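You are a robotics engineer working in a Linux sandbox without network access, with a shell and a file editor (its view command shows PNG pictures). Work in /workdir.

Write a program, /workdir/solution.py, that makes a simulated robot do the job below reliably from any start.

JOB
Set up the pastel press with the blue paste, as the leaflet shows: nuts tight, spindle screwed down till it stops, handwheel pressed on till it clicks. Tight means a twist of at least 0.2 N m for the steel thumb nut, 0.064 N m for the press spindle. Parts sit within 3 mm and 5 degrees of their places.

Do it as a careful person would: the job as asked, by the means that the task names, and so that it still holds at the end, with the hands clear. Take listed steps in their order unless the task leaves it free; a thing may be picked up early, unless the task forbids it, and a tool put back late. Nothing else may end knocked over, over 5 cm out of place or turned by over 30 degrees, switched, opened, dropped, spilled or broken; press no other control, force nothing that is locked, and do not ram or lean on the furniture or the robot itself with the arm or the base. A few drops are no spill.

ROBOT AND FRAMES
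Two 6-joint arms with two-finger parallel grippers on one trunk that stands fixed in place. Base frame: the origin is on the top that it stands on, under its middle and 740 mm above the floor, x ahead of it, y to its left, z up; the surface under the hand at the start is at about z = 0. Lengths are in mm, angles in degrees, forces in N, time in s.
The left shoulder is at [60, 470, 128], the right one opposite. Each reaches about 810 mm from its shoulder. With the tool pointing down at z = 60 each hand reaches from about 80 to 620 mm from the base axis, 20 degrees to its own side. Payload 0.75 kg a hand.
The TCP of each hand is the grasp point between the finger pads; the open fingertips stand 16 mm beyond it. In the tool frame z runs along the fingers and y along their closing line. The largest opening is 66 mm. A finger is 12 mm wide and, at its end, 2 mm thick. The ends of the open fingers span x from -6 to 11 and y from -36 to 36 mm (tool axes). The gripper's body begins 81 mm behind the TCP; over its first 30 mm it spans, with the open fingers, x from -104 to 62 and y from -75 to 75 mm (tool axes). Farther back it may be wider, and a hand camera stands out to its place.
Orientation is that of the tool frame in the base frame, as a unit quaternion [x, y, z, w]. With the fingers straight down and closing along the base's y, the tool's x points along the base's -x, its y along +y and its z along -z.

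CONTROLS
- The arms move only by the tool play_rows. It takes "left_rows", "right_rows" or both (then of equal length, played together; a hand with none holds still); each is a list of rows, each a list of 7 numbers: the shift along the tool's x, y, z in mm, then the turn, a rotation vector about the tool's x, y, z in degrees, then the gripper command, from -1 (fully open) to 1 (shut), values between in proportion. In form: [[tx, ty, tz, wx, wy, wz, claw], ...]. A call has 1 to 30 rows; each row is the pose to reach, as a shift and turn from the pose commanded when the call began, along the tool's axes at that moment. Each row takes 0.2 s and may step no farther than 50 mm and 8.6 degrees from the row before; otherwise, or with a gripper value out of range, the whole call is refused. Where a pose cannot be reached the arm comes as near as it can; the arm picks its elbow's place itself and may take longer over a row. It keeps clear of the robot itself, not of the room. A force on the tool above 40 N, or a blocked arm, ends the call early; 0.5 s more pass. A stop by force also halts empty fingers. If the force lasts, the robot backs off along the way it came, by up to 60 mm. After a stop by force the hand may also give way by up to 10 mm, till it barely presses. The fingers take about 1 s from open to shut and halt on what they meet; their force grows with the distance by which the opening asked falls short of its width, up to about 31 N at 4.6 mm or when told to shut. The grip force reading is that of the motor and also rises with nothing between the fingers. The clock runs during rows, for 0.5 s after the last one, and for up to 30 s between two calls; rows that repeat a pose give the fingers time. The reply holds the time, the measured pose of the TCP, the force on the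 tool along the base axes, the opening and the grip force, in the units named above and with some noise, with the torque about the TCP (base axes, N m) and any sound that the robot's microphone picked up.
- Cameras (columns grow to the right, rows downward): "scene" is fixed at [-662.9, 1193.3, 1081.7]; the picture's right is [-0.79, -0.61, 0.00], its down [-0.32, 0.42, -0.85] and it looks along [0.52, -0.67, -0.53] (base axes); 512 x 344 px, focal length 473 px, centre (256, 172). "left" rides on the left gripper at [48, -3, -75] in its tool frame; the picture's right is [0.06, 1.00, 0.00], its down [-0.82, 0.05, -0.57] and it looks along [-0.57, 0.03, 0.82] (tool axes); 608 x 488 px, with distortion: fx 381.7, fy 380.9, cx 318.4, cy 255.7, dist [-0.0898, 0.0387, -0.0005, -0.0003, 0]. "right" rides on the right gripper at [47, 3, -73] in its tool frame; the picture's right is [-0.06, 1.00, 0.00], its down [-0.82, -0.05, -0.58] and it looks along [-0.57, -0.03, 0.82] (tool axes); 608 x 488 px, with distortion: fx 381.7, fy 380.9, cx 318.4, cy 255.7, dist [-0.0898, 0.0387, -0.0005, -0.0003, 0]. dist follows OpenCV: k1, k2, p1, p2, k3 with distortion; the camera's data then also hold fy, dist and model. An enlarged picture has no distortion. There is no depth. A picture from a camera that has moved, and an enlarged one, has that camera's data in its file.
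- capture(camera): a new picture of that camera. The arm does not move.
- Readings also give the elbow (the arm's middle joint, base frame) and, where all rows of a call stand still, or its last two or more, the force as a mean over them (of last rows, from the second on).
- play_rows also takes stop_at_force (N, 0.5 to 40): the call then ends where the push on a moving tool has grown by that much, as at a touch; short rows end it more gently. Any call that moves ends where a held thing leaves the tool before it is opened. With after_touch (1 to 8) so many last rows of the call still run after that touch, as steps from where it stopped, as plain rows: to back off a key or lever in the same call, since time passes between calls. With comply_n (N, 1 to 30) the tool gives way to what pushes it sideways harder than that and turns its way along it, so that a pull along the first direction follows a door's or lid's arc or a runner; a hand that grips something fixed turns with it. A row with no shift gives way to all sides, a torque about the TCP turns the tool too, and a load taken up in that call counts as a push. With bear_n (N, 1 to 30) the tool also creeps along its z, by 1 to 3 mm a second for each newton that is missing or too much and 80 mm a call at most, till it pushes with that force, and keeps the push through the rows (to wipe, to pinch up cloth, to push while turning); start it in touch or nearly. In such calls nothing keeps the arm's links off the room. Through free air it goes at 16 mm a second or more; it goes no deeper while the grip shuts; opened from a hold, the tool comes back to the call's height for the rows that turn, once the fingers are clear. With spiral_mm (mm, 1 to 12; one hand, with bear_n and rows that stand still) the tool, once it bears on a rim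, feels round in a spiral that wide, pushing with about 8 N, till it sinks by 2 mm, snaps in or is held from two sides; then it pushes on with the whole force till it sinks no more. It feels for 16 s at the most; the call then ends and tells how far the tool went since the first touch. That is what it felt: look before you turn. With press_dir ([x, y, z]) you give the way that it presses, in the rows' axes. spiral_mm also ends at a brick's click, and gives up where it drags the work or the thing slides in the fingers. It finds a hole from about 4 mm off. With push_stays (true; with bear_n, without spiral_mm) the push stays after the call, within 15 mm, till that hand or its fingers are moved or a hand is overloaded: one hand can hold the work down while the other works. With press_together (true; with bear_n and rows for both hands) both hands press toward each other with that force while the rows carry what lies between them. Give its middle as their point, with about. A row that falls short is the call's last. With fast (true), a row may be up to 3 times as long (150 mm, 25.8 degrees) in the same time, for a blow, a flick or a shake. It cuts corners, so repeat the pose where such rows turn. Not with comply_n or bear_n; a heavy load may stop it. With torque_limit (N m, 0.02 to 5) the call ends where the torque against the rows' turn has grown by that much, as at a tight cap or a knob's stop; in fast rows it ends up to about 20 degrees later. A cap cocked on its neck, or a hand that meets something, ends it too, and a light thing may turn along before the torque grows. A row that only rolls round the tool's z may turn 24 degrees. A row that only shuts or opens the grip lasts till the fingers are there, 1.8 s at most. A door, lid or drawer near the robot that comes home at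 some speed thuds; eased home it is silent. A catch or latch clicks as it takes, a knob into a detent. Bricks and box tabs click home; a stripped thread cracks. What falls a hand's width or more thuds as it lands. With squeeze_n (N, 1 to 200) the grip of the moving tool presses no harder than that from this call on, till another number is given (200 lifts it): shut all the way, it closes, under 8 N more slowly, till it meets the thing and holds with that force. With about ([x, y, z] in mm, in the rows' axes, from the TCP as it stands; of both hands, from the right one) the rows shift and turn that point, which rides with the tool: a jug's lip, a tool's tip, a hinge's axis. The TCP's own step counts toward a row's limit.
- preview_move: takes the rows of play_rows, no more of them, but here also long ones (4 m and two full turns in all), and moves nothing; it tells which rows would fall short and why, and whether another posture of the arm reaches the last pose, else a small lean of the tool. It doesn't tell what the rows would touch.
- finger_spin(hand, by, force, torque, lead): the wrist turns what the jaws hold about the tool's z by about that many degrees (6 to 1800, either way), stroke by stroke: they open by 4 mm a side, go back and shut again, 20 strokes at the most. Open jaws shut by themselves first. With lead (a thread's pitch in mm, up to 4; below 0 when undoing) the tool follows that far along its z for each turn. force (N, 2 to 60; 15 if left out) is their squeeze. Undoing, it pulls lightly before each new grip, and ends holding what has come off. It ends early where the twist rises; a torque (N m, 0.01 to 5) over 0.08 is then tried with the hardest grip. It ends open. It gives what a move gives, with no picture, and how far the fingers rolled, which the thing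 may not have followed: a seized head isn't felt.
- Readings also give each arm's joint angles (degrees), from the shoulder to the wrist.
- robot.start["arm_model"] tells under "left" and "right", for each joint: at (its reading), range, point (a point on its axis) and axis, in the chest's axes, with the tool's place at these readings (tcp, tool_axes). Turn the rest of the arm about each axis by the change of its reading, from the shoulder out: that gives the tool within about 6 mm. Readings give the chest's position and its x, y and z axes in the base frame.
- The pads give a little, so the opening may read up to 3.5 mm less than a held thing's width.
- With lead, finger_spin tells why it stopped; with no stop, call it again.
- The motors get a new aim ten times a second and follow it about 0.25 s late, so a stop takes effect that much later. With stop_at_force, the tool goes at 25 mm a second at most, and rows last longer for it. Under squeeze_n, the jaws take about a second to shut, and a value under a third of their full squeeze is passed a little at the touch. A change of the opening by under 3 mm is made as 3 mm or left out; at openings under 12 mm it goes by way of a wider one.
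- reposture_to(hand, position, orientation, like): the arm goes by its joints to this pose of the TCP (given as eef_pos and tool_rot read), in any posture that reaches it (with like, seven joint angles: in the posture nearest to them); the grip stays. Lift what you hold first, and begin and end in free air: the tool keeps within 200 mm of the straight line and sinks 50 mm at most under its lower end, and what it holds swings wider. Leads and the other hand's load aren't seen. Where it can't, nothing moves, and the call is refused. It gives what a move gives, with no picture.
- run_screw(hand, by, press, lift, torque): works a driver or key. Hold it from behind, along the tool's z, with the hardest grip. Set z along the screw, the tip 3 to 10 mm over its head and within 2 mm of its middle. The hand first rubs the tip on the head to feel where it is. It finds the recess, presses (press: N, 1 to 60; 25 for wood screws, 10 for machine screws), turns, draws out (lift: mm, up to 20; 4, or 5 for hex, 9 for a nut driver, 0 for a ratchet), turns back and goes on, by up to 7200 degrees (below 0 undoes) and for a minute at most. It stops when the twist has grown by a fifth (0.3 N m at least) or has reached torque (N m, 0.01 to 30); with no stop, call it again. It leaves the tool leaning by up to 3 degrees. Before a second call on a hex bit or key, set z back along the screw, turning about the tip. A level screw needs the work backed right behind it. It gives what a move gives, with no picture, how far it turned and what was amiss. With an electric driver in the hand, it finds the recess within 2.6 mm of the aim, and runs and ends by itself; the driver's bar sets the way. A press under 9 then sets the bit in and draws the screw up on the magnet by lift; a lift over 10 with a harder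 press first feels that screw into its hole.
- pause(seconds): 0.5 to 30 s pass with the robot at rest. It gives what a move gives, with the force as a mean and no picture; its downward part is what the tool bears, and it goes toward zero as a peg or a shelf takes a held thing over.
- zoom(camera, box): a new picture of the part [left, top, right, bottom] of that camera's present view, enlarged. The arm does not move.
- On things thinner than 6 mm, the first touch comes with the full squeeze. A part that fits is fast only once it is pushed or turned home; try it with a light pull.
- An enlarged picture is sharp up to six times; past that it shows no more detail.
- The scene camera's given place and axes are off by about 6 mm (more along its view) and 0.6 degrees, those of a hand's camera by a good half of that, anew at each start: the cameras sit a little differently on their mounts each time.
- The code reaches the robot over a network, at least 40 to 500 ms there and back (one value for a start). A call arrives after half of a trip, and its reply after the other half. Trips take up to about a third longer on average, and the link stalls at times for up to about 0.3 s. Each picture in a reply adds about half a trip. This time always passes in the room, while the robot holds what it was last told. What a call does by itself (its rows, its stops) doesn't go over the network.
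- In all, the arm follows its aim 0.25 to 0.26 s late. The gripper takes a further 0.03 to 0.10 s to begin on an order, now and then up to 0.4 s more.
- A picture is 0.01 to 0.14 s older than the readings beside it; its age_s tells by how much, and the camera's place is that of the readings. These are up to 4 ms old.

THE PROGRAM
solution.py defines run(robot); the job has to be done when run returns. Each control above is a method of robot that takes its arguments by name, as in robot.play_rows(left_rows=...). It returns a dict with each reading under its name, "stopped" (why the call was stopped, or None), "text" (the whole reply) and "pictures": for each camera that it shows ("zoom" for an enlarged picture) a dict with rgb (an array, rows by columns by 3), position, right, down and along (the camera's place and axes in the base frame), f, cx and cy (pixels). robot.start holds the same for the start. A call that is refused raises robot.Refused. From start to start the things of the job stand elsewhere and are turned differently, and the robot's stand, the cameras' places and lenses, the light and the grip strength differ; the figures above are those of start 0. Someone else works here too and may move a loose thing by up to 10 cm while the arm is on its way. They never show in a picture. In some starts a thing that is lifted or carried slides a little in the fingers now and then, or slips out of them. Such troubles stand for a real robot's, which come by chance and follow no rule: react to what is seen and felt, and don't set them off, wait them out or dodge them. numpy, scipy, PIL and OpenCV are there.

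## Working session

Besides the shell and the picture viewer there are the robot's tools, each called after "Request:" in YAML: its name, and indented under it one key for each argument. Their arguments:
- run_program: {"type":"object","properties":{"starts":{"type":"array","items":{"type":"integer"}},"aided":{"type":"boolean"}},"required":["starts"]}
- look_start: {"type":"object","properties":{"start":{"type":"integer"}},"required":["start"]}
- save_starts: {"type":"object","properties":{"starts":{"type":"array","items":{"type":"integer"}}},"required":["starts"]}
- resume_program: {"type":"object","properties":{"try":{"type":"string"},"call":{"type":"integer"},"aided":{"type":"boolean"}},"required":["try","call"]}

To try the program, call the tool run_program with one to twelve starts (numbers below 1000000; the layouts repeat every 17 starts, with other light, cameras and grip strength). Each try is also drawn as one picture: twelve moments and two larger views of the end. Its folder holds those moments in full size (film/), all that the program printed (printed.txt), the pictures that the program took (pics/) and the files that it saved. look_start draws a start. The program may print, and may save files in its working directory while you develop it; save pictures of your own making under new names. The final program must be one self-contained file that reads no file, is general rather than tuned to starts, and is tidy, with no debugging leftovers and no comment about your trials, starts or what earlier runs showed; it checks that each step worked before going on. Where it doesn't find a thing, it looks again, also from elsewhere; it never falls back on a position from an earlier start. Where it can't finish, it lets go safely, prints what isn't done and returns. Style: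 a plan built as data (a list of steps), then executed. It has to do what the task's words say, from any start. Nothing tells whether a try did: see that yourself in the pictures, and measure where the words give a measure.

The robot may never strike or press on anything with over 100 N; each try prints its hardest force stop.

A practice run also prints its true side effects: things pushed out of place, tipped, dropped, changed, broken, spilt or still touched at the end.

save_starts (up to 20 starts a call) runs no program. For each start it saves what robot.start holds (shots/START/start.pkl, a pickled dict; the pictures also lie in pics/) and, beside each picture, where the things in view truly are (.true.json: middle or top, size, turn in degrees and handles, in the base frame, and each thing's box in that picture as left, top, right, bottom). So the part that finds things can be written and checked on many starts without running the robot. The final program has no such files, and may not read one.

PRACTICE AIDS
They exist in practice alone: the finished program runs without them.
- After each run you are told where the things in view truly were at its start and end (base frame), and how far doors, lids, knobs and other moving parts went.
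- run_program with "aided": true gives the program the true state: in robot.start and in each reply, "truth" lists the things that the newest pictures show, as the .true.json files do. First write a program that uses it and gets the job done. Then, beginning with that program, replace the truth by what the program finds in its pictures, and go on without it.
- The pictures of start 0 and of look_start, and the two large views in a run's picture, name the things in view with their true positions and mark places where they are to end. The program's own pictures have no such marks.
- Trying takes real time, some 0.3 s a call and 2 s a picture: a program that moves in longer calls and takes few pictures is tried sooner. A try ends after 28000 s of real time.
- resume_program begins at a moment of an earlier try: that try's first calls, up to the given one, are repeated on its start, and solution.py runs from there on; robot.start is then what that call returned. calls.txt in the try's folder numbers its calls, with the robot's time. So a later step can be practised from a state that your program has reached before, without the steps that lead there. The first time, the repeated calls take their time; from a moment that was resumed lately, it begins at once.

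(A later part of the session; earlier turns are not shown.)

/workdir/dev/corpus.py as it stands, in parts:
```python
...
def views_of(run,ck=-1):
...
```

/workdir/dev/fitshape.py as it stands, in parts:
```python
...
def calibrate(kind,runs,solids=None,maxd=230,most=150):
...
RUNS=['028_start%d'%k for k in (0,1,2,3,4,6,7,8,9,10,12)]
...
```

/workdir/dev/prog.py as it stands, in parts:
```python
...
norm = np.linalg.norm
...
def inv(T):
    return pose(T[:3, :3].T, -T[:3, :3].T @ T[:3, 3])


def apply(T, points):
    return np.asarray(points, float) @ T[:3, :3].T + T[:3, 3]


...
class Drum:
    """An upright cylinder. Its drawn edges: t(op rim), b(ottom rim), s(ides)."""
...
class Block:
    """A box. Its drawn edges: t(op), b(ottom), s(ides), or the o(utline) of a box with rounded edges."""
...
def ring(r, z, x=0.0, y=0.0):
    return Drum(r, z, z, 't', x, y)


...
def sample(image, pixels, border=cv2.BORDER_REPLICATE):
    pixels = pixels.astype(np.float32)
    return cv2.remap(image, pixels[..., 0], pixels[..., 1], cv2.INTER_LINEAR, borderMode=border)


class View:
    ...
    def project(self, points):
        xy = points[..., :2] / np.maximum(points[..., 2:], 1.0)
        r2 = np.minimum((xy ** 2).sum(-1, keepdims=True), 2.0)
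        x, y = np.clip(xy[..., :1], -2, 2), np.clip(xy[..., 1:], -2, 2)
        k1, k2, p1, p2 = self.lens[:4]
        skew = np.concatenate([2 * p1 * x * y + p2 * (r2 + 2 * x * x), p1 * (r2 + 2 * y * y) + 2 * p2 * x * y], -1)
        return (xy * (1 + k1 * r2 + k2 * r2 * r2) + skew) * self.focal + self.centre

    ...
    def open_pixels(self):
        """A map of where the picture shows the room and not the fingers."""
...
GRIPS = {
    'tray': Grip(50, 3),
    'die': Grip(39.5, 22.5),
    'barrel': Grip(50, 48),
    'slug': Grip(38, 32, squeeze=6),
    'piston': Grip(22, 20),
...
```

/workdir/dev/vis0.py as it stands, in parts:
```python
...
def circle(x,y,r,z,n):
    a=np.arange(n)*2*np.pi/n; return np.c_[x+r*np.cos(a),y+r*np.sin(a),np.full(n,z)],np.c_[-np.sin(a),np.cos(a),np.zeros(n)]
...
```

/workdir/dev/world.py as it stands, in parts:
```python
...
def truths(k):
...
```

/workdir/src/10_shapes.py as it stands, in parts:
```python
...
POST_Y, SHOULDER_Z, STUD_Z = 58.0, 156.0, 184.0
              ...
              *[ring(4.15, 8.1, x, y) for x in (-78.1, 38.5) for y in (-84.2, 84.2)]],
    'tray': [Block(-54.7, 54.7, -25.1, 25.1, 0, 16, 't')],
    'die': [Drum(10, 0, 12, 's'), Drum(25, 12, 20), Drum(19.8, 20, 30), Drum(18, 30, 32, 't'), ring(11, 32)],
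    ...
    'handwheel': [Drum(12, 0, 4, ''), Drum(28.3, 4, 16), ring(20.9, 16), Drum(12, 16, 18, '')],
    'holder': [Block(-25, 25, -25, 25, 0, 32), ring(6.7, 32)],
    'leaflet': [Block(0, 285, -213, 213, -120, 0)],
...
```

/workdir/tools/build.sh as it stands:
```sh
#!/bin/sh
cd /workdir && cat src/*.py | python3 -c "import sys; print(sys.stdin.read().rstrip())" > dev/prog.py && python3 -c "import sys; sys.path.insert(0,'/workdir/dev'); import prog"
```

```bash
cd /workdir && cat > tmp/t11.py <<'EOF'
import sys; sys.path[:0]=['/workdir/dev']
from fitshape import *
import fitshape, functools
fitshape.views_of=functools.lru_cache(None)(views_of)
T=[('barrel',[Drum(25, 1, 69, 'bs'), Drum(24.2, 0, 70, 't'), ring(20.25, 70)]),
('barrel',[Drum(25, 1, 69, 'tbs'), Drum(24, 0, 70, ''), ring(20.25, 70)]),
('piston',[Drum(19.7, 2, 17, 'tbs'), Drum(18, 0, 17, ''), Drum(11, 17, 31, 's'), Drum(10, 31, 32, 't')]),
('piston',[Drum(19.7, 2, 17, 'bs'), Drum(18.7, 0, 18, 't'), Drum(11, 18, 31, 'bs'), Drum(10, 31, 32, 't')]),
('yoke',[Block(-74.9, 74.9, -16.9, 16.9, 0.4, 13.7), Drum(14, 14, 21.2), ring(6.6, 22), ring(4.6, 14, -POST_Y), ring(4.6, 14, POST_Y)]),
('yoke',[Block(-74.9, 74.9, -16.9, 16.9, 0.4, 13.7), Drum(14, 14, 21.2,'bs'),Drum(13.2,21,22,'t'), ring(6.6, 22), ring(4.6, 14, -POST_Y), ring(4.6, 14, POST_Y)]),
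('nut',[Drum(8, 0, 4, ''), Drum(13.2, 4.4, 14, 'b'), Drum(13, 14, 15, 't'), ring(4.3, 15)]),
('spindle',[Drum(4.7, 0, 8, 'bs'), Drum(6, 8, 46, 's'), Drum(13.9, 47, 60,'bs'),Drum(13.45,60,61,'t'), Drum(5, 61, 71.5, 'bs'), Drum(3.5, 71.5, 73, 't')]),
('spindle',[Drum(4.7, 0, 2, 'b'), Drum(6, 2, 46, 's'), Drum(13.9, 47, 59,'bs'),Drum(13.5,59,60,'t'), Drum(5, 60, 71.5, 'bs'), Drum(3.5, 71.5, 73, 't')]),
('tray',[Block(-55, 55, -25.5, 25.5, 0, 16, 't')]),
('tray',[Block(-54, 54, -24.6, 24.6, 0, 16, 't')]),
]
for k,s in T: calibrate(k,RUNS,s,most=90)
EOF
python3 tmp/t11.py | sed 's/ sd \[[^]]*\]//'
```

```text
barrel 50 views, score [0.63 0.84]
   (25, 1, 1, 't', 0.0) d [-0.06  0.38  0.  ] n 1042 in 0.80->0.81 mad 0.23
   (25, 1, 69, 's', 0.0) d [-0.02 -0.23  0.  ] n 2463 in 0.82->0.83 mad 0.17
   (24.2, 70, 70, 't', 0.0) d [0.08 0.16 0.  ] n 4512 in 0.71->0.70 mad 0.31
   (20.25, 70, 70, 't', 0.0) d [0.02 0.1  0.  ] n 3358 in 0.94->0.97 mad 0.14
   held 16 dz before 0.19+-0.41 after -0.03+-0.40 xy rms [0.37 0.39] [0.35 0.36]
   free 34 dz before 0.14+-0.45 after -0.01+-0.37 xy rms [0.41 0.44] [0.4  0.37]
barrel 50 views, score [0.79 0.9 ]
   (25, 69, 69, 't', 0.0) d [-0.09  0.38  0.  ] n 4430 in 0.88->0.87 mad 0.21
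   (25, 1, 1, 't', 0.0) d [-0.1   0.57  0.  ] n 1053 in 0.82->0.82 mad 0.23
   (25, 1, 69, 's', 0.0) d [-0.07 -0.5   0.  ] n 2478 in 0.83->0.83 mad 0.16
   (20.25, 70, 70, 't', 0.0) d [-0.04  0.21  0.  ] n 3331 in 0.96->0.98 mad 0.13
   held 16 dz before 0.27+-0.34 after 0.13+-0.33 xy rms [0.36 0.38] [0.38 0.37]
   free 34 dz before -0.02+-0.35 after -0.06+-0.31 xy rms [0.42 0.38] [0.39 0.34]
piston 28 views, score [0.58 0.72]
   (19.7, 17, 17, 't', 0.0) d [-0.61  0.19  0.  ] n 2368 in 0.53->0.63 mad 0.47
   (19.7, 2, 2, 't', 0.0) d [0.06 0.06 0.  ] n 1121 in 0.94->0.97 mad 0.13
   (19.7, 2, 17, 's', 0.0) d [ 0.07 -0.06  0.  ] n 406 in 0.94->0.93 mad 0.13
   (11, 17, 31, 's', 0.0) d [0.03 0.04 0.  ] n 264 in 0.84->0.84 mad 0.32
   (10, 32, 32, 't', 0.0) d [0.04 0.21 0.  ] n 1669 in 0.68->0.79 mad 0.25
   held 11 dz before 0.12+-0.53 after -0.08+-0.36 xy rms [0.47 0.4 ] [0.41 0.38]
   free 17 dz before -0.42+-0.53 after -0.01+-0.34 xy rms [0.46 0.49] [0.4  0.32]
piston 27 views, score [0.5  0.67]
   (19.7, 2, 2, 't', 0.0) d [0.05 0.1  0.  ] n 1100 in 0.89->0.90 mad 0.13
   (19.7, 2, 17, 's', 0.0) d [ 0.07 -0.33  0.  ] n 400 in 0.93->0.93 mad 0.18
   (18.7, 18, 18, 't', 0.0) d [ 0.38 -0.57  0.  ] n 2133 in 0.57->0.77 mad 0.39
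   (11, 18, 18, 't', 0.0) d [ 0.13 -0.57  0.  ] n 830 in 0.61->0.66 mad 0.37
   (11, 18, 31, 's', 0.0) d [0.04 0.04 0.  ] n 240 in 0.80->0.82 mad 0.27
   (10, 32, 32, 't', 0.0) d [0.03 0.11 0.  ] n 1632 in 0.64->0.64 mad 0.40
   held 11 dz before 0.44+-0.70 after -0.10+-0.31 xy rms [0.41 0.43] [0.39 0.41]
   free 16 dz before 0.38+-0.69 after -0.03+-0.31 xy rms [0.43 0.53] [0.37 0.33]
yoke 75 views, score [0.74 0.89]
   (74.9, 16.9, 0.4, 13.7, 't') d [-0.01 -0.01  0.15] n 14444 in 0.91->0.92 mad 0.11
   (74.9, 16.9, 0.4, 13.7, 'b') d [0.02 0.09 0.52] n 2594 in 1.00->1.00 mad 0.10
   (74.9, 16.9, 0.4, 13.7, 's') d [-0.36 -0.03 -0.03] n 603 in 0.80->0.94 mad 0.23
   (14, 21.2, 21.2, 't', 0.0) d [-0.04  0.23  0.  ] n 5376 in 0.78->0.79 mad 0.23
   (14, 14, 14, 't', 0.0) d [-0.09  0.75  0.  ] n 2612 in 0.57->0.80 mad 0.21
   (14, 14, 21.2, 's', 0.0) d [-0.04 -0.11  0.  ] n 399 in 0.59->0.60 mad 0.60
   (6.6, 22, 22, 't', 0.0) d [0.06 0.29 0.  ] n 2428 in 0.98->0.99 mad 0.15
   (4.6, 14, 14, 't', -58.0) d [ 0.05 -0.08  0.2 ] n 353 in 0.83->0.81 mad 0.18
   (4.6, 14, 14, 't', 58.0) d [0.1  0.05 0.01] n 702 in 0.82->0.84 mad 0.25
   held 15 dz before 0.49+-0.65 after 0.38+-0.59 xy rms [0.45 0.44] [0.36 0.45]
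   free 60 dz before 0.11+-0.27 after -0.05+-0.17 xy rms [0.34 0.26] [0.29 0.25]
yoke 75 views, score [0.74 0.87]
   (74.9, 16.9, 0.4, 13.7, 't') d [-0.    0.    0.16] n 14418 in 0.92->0.92 mad 0.11
   (74.9, 16.9, 0.4, 13.7, 'b') d [-0.01  0.05  0.35] n 2548 in 1.00->1.00 mad 0.09
   (74.9, 16.9, 0.4, 13.7, 's') d [-0.37 -0.03 -0.04] n 600 in 0.77->0.92 mad 0.27
   (14, 14, 14, 't', 0.0) d [-0.03  0.82  0.  ] n 2613 in 0.61->0.79 mad 0.24
   (14, 14, 21.2, 's', 0.0) d [-0.03 -0.11  0.  ] n 399 in 0.59->0.61 mad 0.53
   (13.2, 22, 22, 't', 0.0) d [0.12 0.3  0.  ] n 5063 in 0.69->0.80 mad 0.23
   (6.6, 22, 22, 't', 0.0) d [0.07 0.26 0.  ] n 2436 in 0.96->0.98 mad 0.14
   (4.6, 14, 14, 't', -58.0) d [ 0.05  0.1  -0.02] n 349 in 0.88->0.88 mad 0.18
   (4.6, 14, 14, 't', 58.0) d [0.11 0.06 0.02] n 699 in 0.86->0.85 mad 0.24
   held 15 dz before 0.51+-0.60 after 0.34+-0.59 xy rms [0.42 0.45] [0.36 0.46]
   free 60 dz before 0.22+-0.28 after -0.05+-0.17 xy rms [0.42 0.27] [0.38 0.25]
nut 66 views, score [0.8  0.91]
   (13.2, 4.4, 4.4, 't', 0.0) d [0.01 0.17 0.  ] n 2513 in 0.79->0.81 mad 0.40
   (13, 15, 15, 't', 0.0) d [-0.07 -0.03  0.  ] n 5489 in 0.90->0.89 mad 0.13
   (4.3, 15, 15, 't', 0.0) d [-0.01  0.01  0.  ] n 1809 in 0.98->0.98 mad 0.13
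   held 14 dz before -0.21+-0.40 after 0.13+-0.34 xy rms [0.36 0.3 ] [0.36 0.26]
   free 52 dz before -0.54+-0.35 after -0.07+-0.23 xy rms [0.32 0.39] [0.27 0.35]
spindle 36 views, score [0.64 0.82]
   (4.7, 0, 0, 't', 0.0) d [-0.22  0.9   0.  ] n 157 in 0.61->0.68 mad 0.46
   (6, 8, 46, 's', 0.0) d [-0.    0.02  0.  ] n 171 in 0.96->0.92 mad 0.21
   (13.9, 47, 47, 't', 0.0) d [-0.18  0.24  0.  ] n 1016 in 0.59->0.79 mad 0.43
   (13.9, 47, 60, 's', 0.0) d [0.04 0.01 0.  ] n 266 in 0.64->0.64 mad 0.30
   (13.45, 61, 61, 't', 0.0) d [-0.02 -0.28  0.  ] n 1965 in 0.89->0.90 mad 0.15
   (5, 61, 61, 't', 0.0) d [ 0.   -0.24  0.  ] n 444 in 0.84->0.84 mad 0.21
   (5, 61, 71.5, 's', 0.0) d [-0.01 -0.03  0.  ] n 247 in 0.94->0.94 mad 0.13
   (3.5, 73, 73, 't', 0.0) d [-0.02 -0.28  0.  ] n 493 in 0.86->0.86 mad 0.19
   held 6 dz before -0.32+-0.37 after 0.21+-0.31 xy rms [0.8  0.79] [0.26 0.65]
   free 30 dz before -0.46+-0.41 after -0.04+-0.19 xy rms [0.46 0.37] [0.27 0.32]
spindle 36 views, score [0.75 0.8 ]
   (4.7, 0, 0, 't', 0.0) d [-0.36  0.17  0.  ] n 8 in 0.38->0.75 mad 0.36
   (6, 2, 46, 's', 0.0) d [-0.02  0.    0.  ] n 264 in 0.79->0.81 mad 0.34
   (13.9, 47, 47, 't', 0.0) d [-0.16  0.27  0.  ] n 1023 in 0.80->0.80 mad 0.41
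   (13.9, 47, 59, 's', 0.0) d [0.05 0.01 0.  ] n 241 in 0.64->0.63 mad 0.29
   (13.5, 60, 60, 't', 0.0) d [-0.06  0.64  0.  ] n 1961 in 0.90->0.89 mad 0.15
   (5, 60, 60, 't', 0.0) d [0.   0.68 0.  ] n 444 in 0.84->0.84 mad 0.20
   (5, 60, 71.5, 's', 0.0) d [-0.01 -0.03  0.  ] n 285 in 0.93->0.93 mad 0.13
   (3.5, 73, 73, 't', 0.0) d [-0.04 -0.31  0.  ] n 495 in 0.41->0.80 mad 0.22
   held 6 dz before 0.62+-0.37 after 0.20+-0.32 xy rms [0.32 0.67] [0.22 0.61]
   free 30 dz before 0.17+-0.37 after -0.03+-0.19 xy rms [0.34 0.4 ] [0.28 0.32]
tray 65 views, score [0.87 0.98]
   (55, 25.5, 0, 16, 't') d [ 0.12  0.01 -0.73] n 13276 in 0.94->0.94 mad 0.14
   held 22 dz before -0.63+-0.49 after 0.06+-0.48 xy rms [0.55 0.38] [0.5  0.38]
   free 43 dz before -0.70+-0.37 after -0.05+-0.34 xy rms [0.7  0.47] [0.6  0.47]
tray 65 views, score [0.87 0.96]
   (54, 24.6, 0, 16, 't') d [0.05 0.09 0.17] n 13528 in 0.92->0.92 mad 0.13
   held 22 dz before 0.39+-0.39 after -0.03+-0.39 xy rms [0.37 0.57] [0.36 0.56]
   free 43 dz before 0.55+-0.51 after 0.02+-0.46 xy rms [0.68 0.69] [0.56 0.69]
```

```bash
cd /workdir && python3 - <<'EOF'
import re
p='src/10_shapes.py'; s=open(p).read()
a=s.index("    'tray': [Block"); b=s.index("    'holder': [Block")
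s=s[:a]+"""    'tray': [Block(-55.1, 55.1, -25.5, 25.5, 0, 15.3, 't'), Block(-54, 54, -24.65, 24.65, 16, 16, 't')],
    'die': [Drum(10.85, 0, 12, 's'), Drum(25, 12, 20), Drum(19.8, 20, 30), Drum(18, 30, 32, 't'), ring(11, 32)],
    'barrel': [Drum(24.93, 1, 69.25), Drum(24, 0, 70, ''), ring(20.25, 70)],
    'slug': [Drum(19, 3, 43), Drum(16, 0, 46, 't')],
    'piston': [Drum(19.75, 2, 16.5, 'bs'), Drum(19.1, 0, 17.3, 't'), Drum(11, 17.3, 31, 'bs'), Drum(10, 31, 32.2, 't')],
    'yoke': [Block(-74.9, 74.9, -16.9, 16.9, 0.4, 13.8), Drum(13.95, 14.7, 21.4), ring(6.65, 22.2),
             ring(4.7, 14, -POST_Y), ring(4.7, 14, POST_Y)],
    'nut': [Drum(13.2, 4.5, 14, 'b'), Drum(8, 0, 4.5, ''), Drum(12.93, 14, 15, 't'), ring(4.3, 15)],
    'spindle': [Drum(13.8, 47.2, 60, 'bs'), Drum(4.5, 0, 8, 'b'), Drum(6, 8, 47, 's'), Drum(13.45, 60, 60.7, 't'),
                Drum(5, 60.7, 71.5, 'bs'), Drum(3.5, 71.5, 72.7, 't')],
    'handwheel': [Drum(28.3, 4, 16.1), Drum(12, 0, 18, '')],
"""+s[b:]
open(p,'w').write(s)
EOF
sh tools/build.sh; cat > tmp/t11.py <<'EOF'
import sys; sys.path[:0]=['/workdir/dev']
from fitshape import *
import fitshape, functools
fitshape.views_of=functools.lru_cache(None)(views_of)
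for k in GRIPS: calibrate(k,RUNS,most=130)
EOF
python3 tmp/t11.py | sed 's/ sd \[[^]]*\]//' | grep -v "^   (" ; python3 dev/fitshape.py tray | grep "^   ("
```

```text
tray 94 views, score [0.5  0.62]
   held 22 dz before 0.08+-0.42 after 0.14+-0.48 xy rms [0.56 0.42] [0.53 0.41]
   free 72 dz before -0.03+-0.73 after -0.06+-0.72 xy rms [0.63 0.59] [0.71 0.57]
die 59 views, score [0.71 0.85]
   held 16 dz before 0.06+-0.28 after 0.04+-0.28 xy rms [0.34 0.22] [0.32 0.21]
   free 43 dz before 0.07+-0.38 after -0.02+-0.27 xy rms [0.49 0.29] [0.48 0.29]
barrel 69 views, score [0.83 0.91]
   held 16 dz before 0.19+-0.32 after 0.15+-0.33 xy rms [0.55 0.44] [0.38 0.36]
   free 53 dz before 0.04+-0.32 after -0.04+-0.26 xy rms [0.39 0.33] [0.37 0.29]
slug 31 views, score [0.75 0.79]
   held 13 dz before 0.19+-0.31 after 0.20+-0.27 xy rms [0.43 0.36] [0.42 0.36]
   free 18 dz before -0.26+-0.45 after -0.19+-0.37 xy rms [0.39 0.42] [0.38 0.33]
piston 30 views, score [0.61 0.8 ]
   held 11 dz before -0.04+-0.42 after -0.11+-0.36 xy rms [0.41 0.4 ] [0.41 0.38]
   free 19 dz before 0.14+-0.52 after 0.00+-0.34 xy rms [0.47 0.46] [0.4  0.36]
yoke 113 views, score [0.73 0.9 ]
   held 15 dz before 0.43+-0.60 after 0.42+-0.60 xy rms [0.36 0.46] [0.36 0.46]
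   free 98 dz before 0.03+-0.26 after -0.04+-0.16 xy rms [0.26 0.26] [0.25 0.24]
nut 90 views, score [0.73 0.89]
   held 14 dz before 0.09+-0.39 after 0.09+-0.34 xy rms [0.37 0.28] [0.36 0.26]
   free 76 dz before -0.02+-0.36 after -0.05+-0.24 xy rms [0.24 0.32] [0.24 0.31]
spindle 44 views, score [0.74 0.87]
   held 6 dz before 0.08+-0.36 after 0.22+-0.31 xy rms [0.46 0.74] [0.26 0.65]
   free 38 dz before -0.17+-0.35 after -0.03+-0.19 xy rms [0.35 0.32] [0.28 0.31]
handwheel 32 views, score [0.75 0.84]
   held 8 dz before 0.18+-0.34 after 0.15+-0.33 xy rms [0.4  0.39] [0.39 0.39]
   free 24 dz before -0.01+-0.15 after -0.04+-0.13 xy rms [0.55 0.36] [0.54 0.36]
   (55.1, 25.5, 0, 15.3, 't') d [-0.13  0.05  0.02] sd [0.09 0.03 0.16] n 17368 in 0.72->0.82 mad 0.26
   (54, 24.65, 16, 16, 't') d [ 0.18 -0.27 -0.04] sd [0.09 0.03 0.15] n 17440 in 0.56->0.64 mad 0.44
```

```bash
cd /workdir && cat > tmp/t12.py <<'EOF'
import sys; sys.path[:0]=['/workdir/dev']
from corpus import *
from world import truths
f,V=views_of('028_start0',0); V=[v for v in V if v.call<66]
xs,ys=np.arange(-200,760,2.),np.arange(-760,760,2.)
P=np.stack(np.meshgrid(xs,ys,[10.],indexing='ij'),-1).reshape(-1,3); acc=np.zeros((len(P),4)); cnt=np.zeros(len(P))
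for k,v in enumerate(V):
    pts=apply(inv(v.camera),P); px=v.project(pts).reshape(len(xs),len(ys),2)
    w=sample(v.open_pixels(),px,cv2.BORDER_CONSTANT).ravel()*(pts[:,2]>20)
    if k%15<9: cnt+=w>0.5
    w=w*(300/norm(pts,axis=1))**3
    acc+=np.c_[sample(v.rgb,px).reshape(-1,3),0*w+1]*w[:,None]
im=(acc[:,2::-1]/(acc[:,3:]+1e-6)).reshape(len(xs),len(ys),3).astype(np.uint8).copy()
c=cv2.applyColorMap((np.minimum(cnt,4)*60).reshape(len(xs),len(ys)).astype(np.uint8),cv2.COLORMAP_VIRIDIS)
for k in range(17):
    for t in truths(k): cv2.circle(c,(int((t[2]+760)/2),int((t[1]+200)/2)),3,(0,0,255),-1)
cv2.imwrite('tmp/a.png',np.hstack([im[::-1,::-1],c[::-1,::-1]]))
EOF
rm -f tmp/a.png; python3 tmp/t12.py; grep -m1 rated runs/028_start0/log.txt | grep -o "('yoke[^)]*)"
```

```text
('yoke', 0.88, 0.63, [232.0, -421.0])
('yoke', 0.36, 0.36, [278.0, -423.0])
```

View /workdir/tmp/a.png

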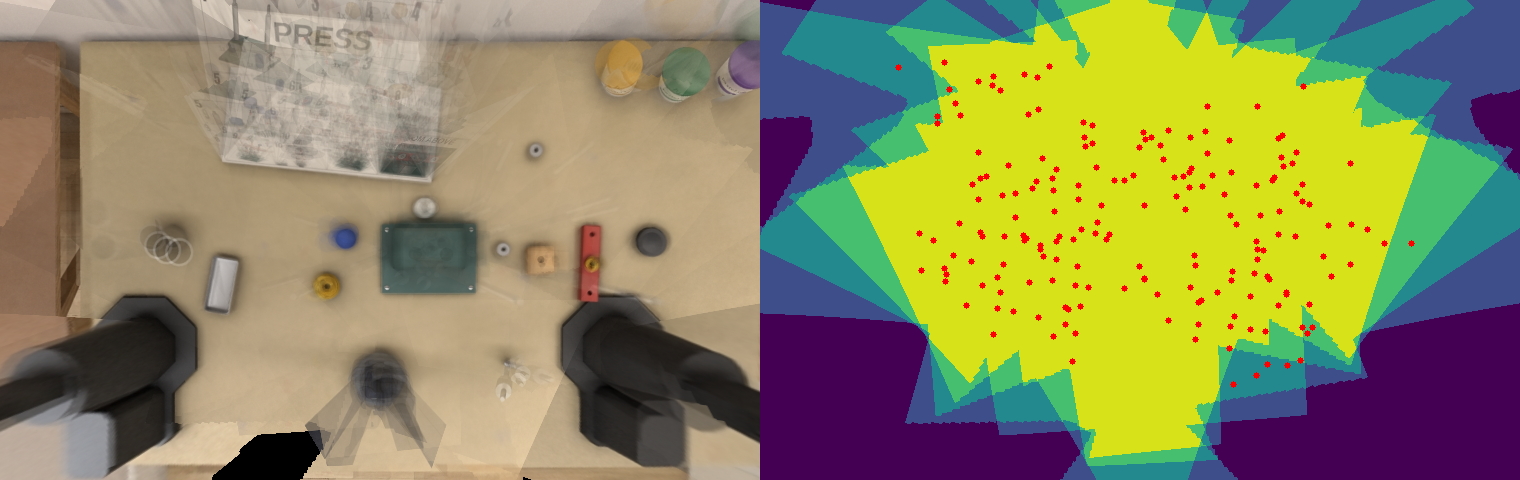

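```bash
cd /workdir && wc -l src/*.py && cat src/00_head.py src/10_shapes.py src/20_kin.py
```

```text
   88 src/00_head.py
  205 src/10_shapes.py
  130 src/20_kin.py
  191 src/30_view.py
   76 src/40_calib.py
  205 src/50_arm.py
  174 src/55_room.py
  254 src/60_eyes.py
   42 src/65_plan.py
  109 src/70_reach.py
  257 src/80_work.py
 1731 total
"""Set up the pastel press with the blue paste, in the leaflet's order.

The arms' readings are off by degrees, so both arms are first calibrated on the press itself.
Every part is then found by colour, measured by fitting its outline, and put in place by the
steps listed in PLAN. Lengths are in mm, angles in degrees, poses are 4 x 4 matrices.
"""
from collections import namedtuple
from dataclasses import dataclass, field
from functools import lru_cache, partial

import cv2
import numpy as np
from scipy.sparse.csgraph import dijkstra
from scipy.spatial.transform import Rotation


from hooks import log, show, checkpoint  #D
class Trouble(Exception):
    """Something did not go as intended; the step may be tried again."""


# ---------------------------------------------------------------- geometry

UP = np.array([0.0, 0.0, 1.0])
norm = np.linalg.norm


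def vec(*values):
    return np.array(values, float)


def pose(R=None, p=(0, 0, 0)):
    T = np.eye(4)
    T[:3, 3] = p
    if R is not None:
        T[:3, :3] = R
    return T


def shift(x, y, z):
    return pose(None, (x, y, z))


def turn(x, y, z):
    return pose(cv2.Rodrigues(np.radians(vec(x, y, z)))[0])


def twist(x):
    return shift(*x[:3]) @ turn(*x[3:])


def untwist(T):
    return np.r_[T[:3, 3], Rotation.from_matrix(T[:3, :3]).as_rotvec(degrees=True)]


def inv(T):
    return pose(T[:3, :3].T, -T[:3, :3].T @ T[:3, 3])


def apply(T, points):
    return np.asarray(points, float) @ T[:3, :3].T + T[:3, 3]


def flat(x, y, yaw, z=0.0):
    return shift(x, y, z) @ turn(0, 0, yaw)


def raised(T, height):
    return shift(0, 0, height) @ T


def heading(direction):
    return np.degrees(np.arctan2(direction[1], direction[0]))


def tilt(T):
    return np.degrees(np.arccos(np.clip(T[2, 2], -1, 1)))


def wrap(angle, period=360.0):
    return (angle + period / 2) % period - period / 2


def between(start, end, share):
    """The pose that lies the given share of the straight way from start to end."""
    return start @ twist(untwist(inv(start) @ end) * share)


# ---------------------------------------------------------------- shapes

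def edge_line(a, b, step):
    a, b = np.asarray(a, float), np.asarray(b, float)
    n = max(2, int(norm(b - a) / step))
    return a + ((np.arange(n) + 0.5) / n)[:, None] * (b - a), np.tile((b - a) / norm(b - a), (n, 1))


def edge_circle(x, y, r, z, step):
    a = np.linspace(0, 2 * np.pi, max(12, int(2 * np.pi * r / step)), endpoint=False)
    return np.c_[x + r * np.cos(a), y + r * np.sin(a), z + 0 * a], np.c_[-np.sin(a), np.cos(a), 0 * a]


def crosses(planes, points, rays):
    """Which of the stretches points .. points + rays pass through the convex body n . p < d."""
    rate = rays @ planes[:, :3].T
    at = (planes[:, 3] - points @ planes[:, :3].T) / np.where(abs(rate) < 1e-9, 1e-9, rate)
    return np.where(rate <= -1e-9, at, 0).max(1, initial=0) < np.where(rate > -1e-9, at, 1).min(1, initial=1)


@dataclass(frozen=True)
class Drum:
    """An upright cylinder. Its drawn edges: t(op rim), b(ottom rim), s(ides)."""
    r: float
    z0: float
    z1: float
    drawn: str = 'tbs'
    x: float = 0.0
    y: float = 0.0

    def edges(self, eye, step):
        lines = [edge_circle(self.x, self.y, self.r, z, step)
                 for letter, z in (('t', self.z1), ('b', self.z0)) if letter in self.drawn]
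        away = eye[:2] - (self.x, self.y)
        if 's' in self.drawn and norm(away) > self.r * 1.05:
            for sign in (1, -1):
                a = np.arctan2(away[1], away[0]) + sign * np.arccos(self.r / norm(away))
                x, y = self.x + self.r * np.cos(a), self.y + self.r * np.sin(a)
                lean = norm(away) / norm(eye - (self.x, self.y, self.z1))
                lines.append(edge_line((x, y, self.z0), (x, y, self.z1), step / lean))
        return lines

    def hides(self, points, rays):
        if self.z1 - self.z0 < 0.7:
            return np.zeros(len(points), bool)
        off = points[:, :2] - (self.x, self.y)
        a, b = (rays[:, :2] ** 2).sum(1) + 1e-9, (off * rays[:, :2]).sum(1)
        root = np.sqrt(np.maximum(b * b - a * ((off ** 2).sum(1) - (self.r - 0.3) ** 2), 0))
        ends = (vec(self.z0 + 0.3, self.z1 - 0.3) - points[:, 2:]) / (rays[:, 2:] + 1e-9)
        enter, leave = np.maximum((-b - root) / a, ends.min(1)), np.minimum((-b + root) / a, ends.max(1))
        return np.maximum(enter, 0) < np.minimum(leave, 1)

    def bounds(self):
        """Middle, half sizes and the radius by which the outline is rounded."""
        return vec(self.x, self.y, (self.z0 + self.z1) / 2), vec(0, 0, (self.z1 - self.z0) / 2), self.r

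    def hull(self):
        levels = np.linspace(self.z0, self.z1, 2 + int((self.z1 - self.z0) / 7))
        rims = [edge_circle(self.x, self.y, self.r, z, 10)[0] for z in levels]
        return np.vstack(rims + [(self.x, self.y, z) for z in levels])


@dataclass(frozen=True)
class Block:
    """A box. Its drawn edges: t(op), b(ottom), s(ides), or the o(utline) of a box with rounded edges."""
    x0: float
    x1: float
    y0: float
    y1: float
    z0: float
    z1: float
    drawn: str = 'tbs'

    def corners(self):
        return np.array([(self.x0, self.y0), (self.x1, self.y0), (self.x1, self.y1), (self.x0, self.y1)], float)

    def edges(self, eye, step):
        lines = []
        for a, b in zip(self.corners(), np.roll(self.corners(), -1, 0)):
            along = (b - a) / norm(b - a)
            if 's' in self.drawn:
                lines.append(edge_line((*a, self.z0), (*a, self.z1), step))
            levels = [vec(0, 0, z) for letter, z in (('t', self.z1), ('b', self.z0)) if letter in self.drawn]
            if 'o' in self.drawn:
                out, r = vec(along[1], -along[0]), 1.5
                before = (eye[:2] - a) @ out
                grazing = vec(eye[2], -before) / np.hypot(eye[2], before)
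                levels.append(vec(*out * r * (grazing[0] - 1), (r if before > -r else self.z1 - r) + r * grazing[1]))
            lines += [edge_line(vec(*a + 3 * along, 0) + level, vec(*b - 3 * along, 0) + level, step)
                      for level in levels]
        return lines

    def hides(self, points, rays):
        reach = vec(self.x1, self.y1, self.z1, -self.x0, -self.y0, -self.z0) - 0.3
        return crosses(np.c_[np.r_[np.eye(3), -np.eye(3)], reach], points, rays)

    def bounds(self):
        low, high = vec(self.x0, self.y0, self.z0), vec(self.x1, self.y1, self.z1)
        return (low + high) / 2, (high - low) / 2, 0.0

    def hull(self):
        middle, half, _ = self.bounds()
        grid = np.stack(np.meshgrid(*(np.linspace(-1, 1, 2 + int(size / 6)) for size in half)), -1).reshape(-1, 3)
        return middle + half * grid[abs(grid).max(1) == 1]


@dataclass(frozen=True)
class Finger:
    """One finger in the tool frame, at the given opening."""
    opening: float
    sign: int

    def edges(self, eye, step):
        ends = (((7.6, -0.12, 16.3), (-0.2, -0.12, 16.3)), ((9.0, 2.92, 14.3), (13.1, 11.44, -5.7)),
                ((-1.96, 0.08, 14.3), (-15.68, 3.92, -23.7)))
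        return [edge_line(*(np.add(pair, (0, self.opening / 2, 0)) * (1, self.sign, 1)), 1.0) for pair in ends]

    def hides(self, points, rays):
        planes = np.array([(0, 0, 1, 17.2), (1, 0, 0.25, 13.5), (-1, 0, 0.361, 8.1), (0, -1, -0.1, -0.8),
                           (0, 1, 0.43, 10.0), (0, 0, -1, 60)])
        mirror = (1, self.sign, 1)
        return crosses(planes, points * mirror - (0, self.opening / 2, 0), rays * mirror)

    def hull(self):
        return np.array([(x, self.sign * (self.opening / 2 + y), z) for z in (16, 10, 3, -5, -14, -24, -35, -46, -56, -66)
                         for x in np.linspace(max(0.361 * z - 8, -27), min(13.5 - 0.25 * z, 27), 3 if z > -20 else 5)
                         for y in np.linspace(0, min(9.7 - 0.4 * z, 30), 2 if z > -20 else 4)])


def ring(r, z, x=0.0, y=0.0):
    return Drum(r, z, z, 't', x, y)


def hull(solids):
    """Points all over the surface of some solids."""
    return np.vstack([solid.hull() for solid in solids])


POST_Y, SHOULDER_Z, STUD_Z = 58.0, 156.0, 184.0

SHAPES = {
    'press': [Block(-90, 50.1, -95.1, 95.1, 0, 7.8, 'o'), Block(-38, 38, -73, 73, 0, 41, ''),
              Block(-40, 40, -75, 75, 40, 49.5, 't'), ring(11.4, 49.5),
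              *[Drum(7.9, 49.5, SHOULDER_Z, 'ts', 0, y) for y in (-POST_Y, POST_Y)],
              *[Drum(3.8, SHOULDER_Z, STUD_Z - 3, 's', 0, y) for y in (-POST_Y, POST_Y)],
              *[Drum(3, STUD_Z - 3, STUD_Z, '', 0, y) for y in (-POST_Y, POST_Y)],
              *[ring(4.15, 8.1, x, y) for x in (-78.1, 38.5) for y in (-84.2, 84.2)]],
    'tray': [Block(-55.1, 55.1, -25.5, 25.5, 0, 15.3, 't'), Block(-54, 54, -24.65, 24.65, 16, 16, 't')],
    'die': [Drum(10.85, 0, 12, 's'), Drum(25, 12, 20), Drum(19.8, 20, 30), Drum(18, 30, 32, 't'), ring(11, 32)],
    'barrel': [Drum(24.93, 1, 69.25), Drum(24, 0, 70, ''), ring(20.25, 70)],
    'slug': [Drum(19, 3, 43), Drum(16, 0, 46, 't')],
    'piston': [Drum(19.75, 2, 16.5, 'bs'), Drum(19.1, 0, 17.3, 't'), Drum(11, 17.3, 31, 'bs'), Drum(10, 31, 32.2, 't')],
    'yoke': [Block(-74.9, 74.9, -16.9, 16.9, 0.4, 13.8), Drum(13.95, 14.7, 21.4), ring(6.65, 22.2),
             ring(4.7, 14, -POST_Y), ring(4.7, 14, POST_Y)],
    'nut': [Drum(13.2, 4.5, 14, 'b'), Drum(8, 0, 4.5, ''), Drum(12.93, 14, 15, 't'), ring(4.3, 15)],
    'spindle': [Drum(13.8, 47.2, 60, 'bs'), Drum(4.5, 0, 8, 'b'), Drum(6, 8, 47, 's'), Drum(13.45, 60, 60.7, 't'),
                Drum(5, 60.7, 71.5, 'bs'), Drum(3.5, 71.5, 72.7, 't')],
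    'handwheel': [Drum(28.3, 4, 16.1), Drum(12, 0, 18, '')],
    'holder': [Block(-25, 25, -25, 25, 0, 32), ring(6.7, 32)],
    'leaflet': [Block(0, 285, -213, 213, -120, 0)],
}


@dataclass(eq=False)
class Thing:
    """Something in the room. state: 'fixed', 'loose' (on the table), 'held' or 'fitted' (on the press)."""
    kind: str
    pose: np.ndarray
    state: str = 'loose'
    solids: list = field(default_factory=list)

    def __post_init__(self):
        self.solids = self.solids or SHAPES[self.kind]

    @property
    def at(self):
        return self.pose[:3, 3]

    @property
    def top(self):
        return apply(self.pose, hull(self.solids))[:, 2].max()


# The face by which each thing is found from above: a rectangle of half sizes x, y, grown by a radius.
Face = namedtuple('Face', 'colour height x y radius hole')
FACES = {
    'leaflet': Face('table', 0, 8, 210, 0, 0),
    'holder': Face('wood', 32, 25, 25, 0, 0),
    'tray': Face('plain', 8, 53, 24, 0, 0),
    'die': Face('brass', 20, 0, 0, 25, 0),
    'barrel': Face('grey', 70, 0, 0, 24.6, 20.2),
    'slug': Face('blue', 35, 0, 0, 19, 0),
    'piston': Face('grey', 19, 0, 0, 19.5, 0),
    'yoke': Face('red', 14, 75, 17, 0, 0),
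    'nut': Face('grey', 15, 0, 0, 13, 4.3),
    'spindle': Face('grey', 60, 0, 0, 13.5, 0),
    'handwheel': Face('black', 14, 0, 0, 28.6, 0),
}


def standing(kind, x, y, yaw):
    """A thing that stands on the table the right way up."""
    return Thing(kind, flat(x, y, yaw) @ (shift(-10, 0, 0) @ turn(0, -70, 0) if kind == 'leaflet' else np.eye(4)))


# ---------------------------------------------------------------- arm model

SHOULDERS = {'left': vec(60, 470, 127.7), 'right': vec(60, -470, 127.7)}
LINKS = np.array([(0, 0, 0), (0, 0, 0), (59.55, 0, 300.1), (0, 0, 200), (0, 0, 100), (0, 0, 199.5)])
JOINT_AXES = (2, 1, 1, 2, 1, 2)
LOWEST, HIGHEST = vec(-170, -95, 27, -120, 14, -171), vec(170, 67, 168, 120, 124.5, 171)
LINK_MASSES = ((1, (20, 0, 200), 0.8), (2, (0, 0, 105), 0.3), (3, (0, 0, 50), 0.4), (5, (0, 0, -100), 0.9))


def link_frames(joints):
    """The six link frames (the last is the tool) about the shoulder, for each row of joint angles."""
    angles = np.radians(np.atleast_2d(joints))
    frames = np.tile(np.eye(4), (len(angles), 6, 1, 1))
    frames[:, :, :3, 3] = LINKS
    for i, axis in enumerate(JOINT_AXES):
        a, b = (axis + 1) % 3, (axis + 2) % 3
        frames[:, i, a, a] = frames[:, i, b, b] = np.cos(angles[:, i])
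        frames[:, i, b, a], frames[:, i, a, b] = np.sin(angles[:, i]), -np.sin(angles[:, i])
        if i:
            frames[:, i] = frames[:, i - 1] @ frames[:, i]
    return frames


def solve_joints(tools):
    """Joint angles, elbow up, for tool poses about the shoulder; out of reach the arm is left straight."""
    wrist = tools[:, :3, 3] - LINKS[5, 2] * tools[:, :3, 2]
    upper, lower, knee = norm(LINKS[2]), 300.0, np.arctan2(LINKS[2, 0], LINKS[2, 2])
    bend = np.arccos(np.clip(((wrist ** 2).sum(1) - upper ** 2 - lower ** 2) / (2 * upper * lower), -1, 1))
    joints = np.zeros((len(tools), 6))
    joints[:, 0] = np.arctan2(wrist[:, 1], wrist[:, 0])
    joints[:, 1] = (np.arctan2(norm(wrist[:, :2], axis=1), wrist[:, 2]) - knee
                    - np.arctan2(lower * np.sin(bend), upper + lower * np.cos(bend)))
    joints[:, 2] = bend + knee
    R = link_frames(np.degrees(joints))[:, 2, :3, :3].transpose(0, 2, 1) @ tools[:, :3, :3]
    joints[:, 3] = np.arctan2(R[:, 1, 2], R[:, 0, 2])
    joints[:, 4] = np.arccos(np.clip(R[:, 2, 2], -1, 1))
    joints[:, 5] = np.arctan2(R[:, 2, 1], -R[:, 2, 0])
    return np.degrees(joints)


def joint_room(joints):
    """Degrees left to the nearest joint limit; below zero where a posture cannot be taken."""
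    camera_to_forearm = np.maximum(97 - joints[..., 4], 143 - abs(joints[..., 5]))
    return np.minimum(np.minimum(joints - LOWEST, HIGHEST - joints).min(-1), camera_to_forearm)


def turning_effect(axes, origins, point):
    """Columns of shift and turn of a point for one degree about each of the axes."""
    return np.c_[np.radians(np.cross(axes, point - origins)), axes].T


def frame_effect(frame, point):
    """Columns of shift and turn of a point for a unit twist of the frame that carries it."""
    return np.c_[np.r_[frame[:3, :3], np.zeros((3, 3))], turning_effect(frame[:3, :3].T, frame[:3, 3], point)]


def joint_effect(frames, point):
    return turning_effect(frames[range(6), :3, JOINT_AXES], frames[:, :3, 3], point)


def gravity_torques(joints):
    frames = link_frames(joints)
    torques = np.zeros((len(frames), 6))
    for link, centre, mass in LINK_MASSES:
        levers = (frames[:, link] @ vec(*centre, 1))[:, None, :3] - frames[:, :link + 1, :3, 3]
        axes = frames[:, range(link + 1), :3, JOINT_AXES[:link + 1]].transpose(1, 0, 2)
        torques[:, :link + 1] += (axes[..., 1] * levers[..., 0] - axes[..., 0] * levers[..., 1]) * mass * 9.81e-3
    return torques


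class ArmModel:
    """Where tool and camera truly are for given motor angles.

    errors has a row each for joint zeros, sag per N m, joint scale, the arm's footing and the camera's mount.
    """
    SPREAD = np.array([(1.5, 1, 1, 4, 2, 5), (0, .05, .1, .3, .3, 0), (.002,) * 6, (3, 4, 2, .35, .35, 0),
                       (2.2, 2.2, 6, .25, .25, .25)]) + 1e-6
    MIDDLE = vec(0, 10, 70, 0, 100, 0)

    def __init__(self, side, mount):
        self.shoulder = shift(*SHOULDERS[side])
        self.read_mount = mount
        self.errors = np.zeros((5, 6))

    @property
    def footing(self):
        return self.shoulder @ twist(self.errors[3])

    @property
    def mount(self):
        return self.read_mount @ twist(self.errors[4])

    def deflection(self, joints):
        return self.errors[0] + self.errors[1] * gravity_torques(joints) + self.errors[2] * (joints - self.MIDDLE)

    def frames(self, joints):
        return self.footing @ link_frames(joints + self.deflection(joints))

    def tool(self, joints):
        return self.frames(joints)[0, 5]

    def read_tool(self, joints):
        return self.shoulder @ link_frames(joints)[0, 5]

    def joints_for(self, tools):
        """Motor angles that truly bring the tool to a pose, or to each of many."""
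        tools = np.asarray(tools)
        true = solve_joints(inv(self.footing) @ tools.reshape(-1, 4, 4))
        return (true - self.deflection(true - self.errors[0])).reshape(*tools.shape[:-2], 6)

    def sharpened(self, joints, read_tool, trust=1.0):
        """Rounded joint readings, improved with the tool pose that was read."""
        joints, rounded = joints.copy(), joints
        weights = vec(1, 1, 1, 9, 9, 9)
        for _ in range(2):
            frames = self.shoulder @ link_frames(joints)[0]
            J = joint_effect(frames, frames[5, :3, 3])
            miss = np.r_[(read_tool - frames[5])[:3, 3], untwist(read_tool @ inv(frames[5]))[3:]]
            joints += np.linalg.solve(J.T * weights @ J + 9 * trust * np.eye(6),
                                      J.T @ (weights * miss) + 9 * trust * (rounded - joints))
        return joints

    def error_effect(self, joints, point, in_hand):
        """How a point that rides with the camera moves with each entry of errors."""
        frames = self.frames(joints)[0]
        J = joint_effect(frames, point)
        arm = np.c_[J, J * gravity_torques(joints), J * (joints - self.MIDDLE), frame_effect(self.footing, point)]
        return np.c_[arm * (not in_hand), frame_effect(frames[5] @ self.mount, point)]
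```

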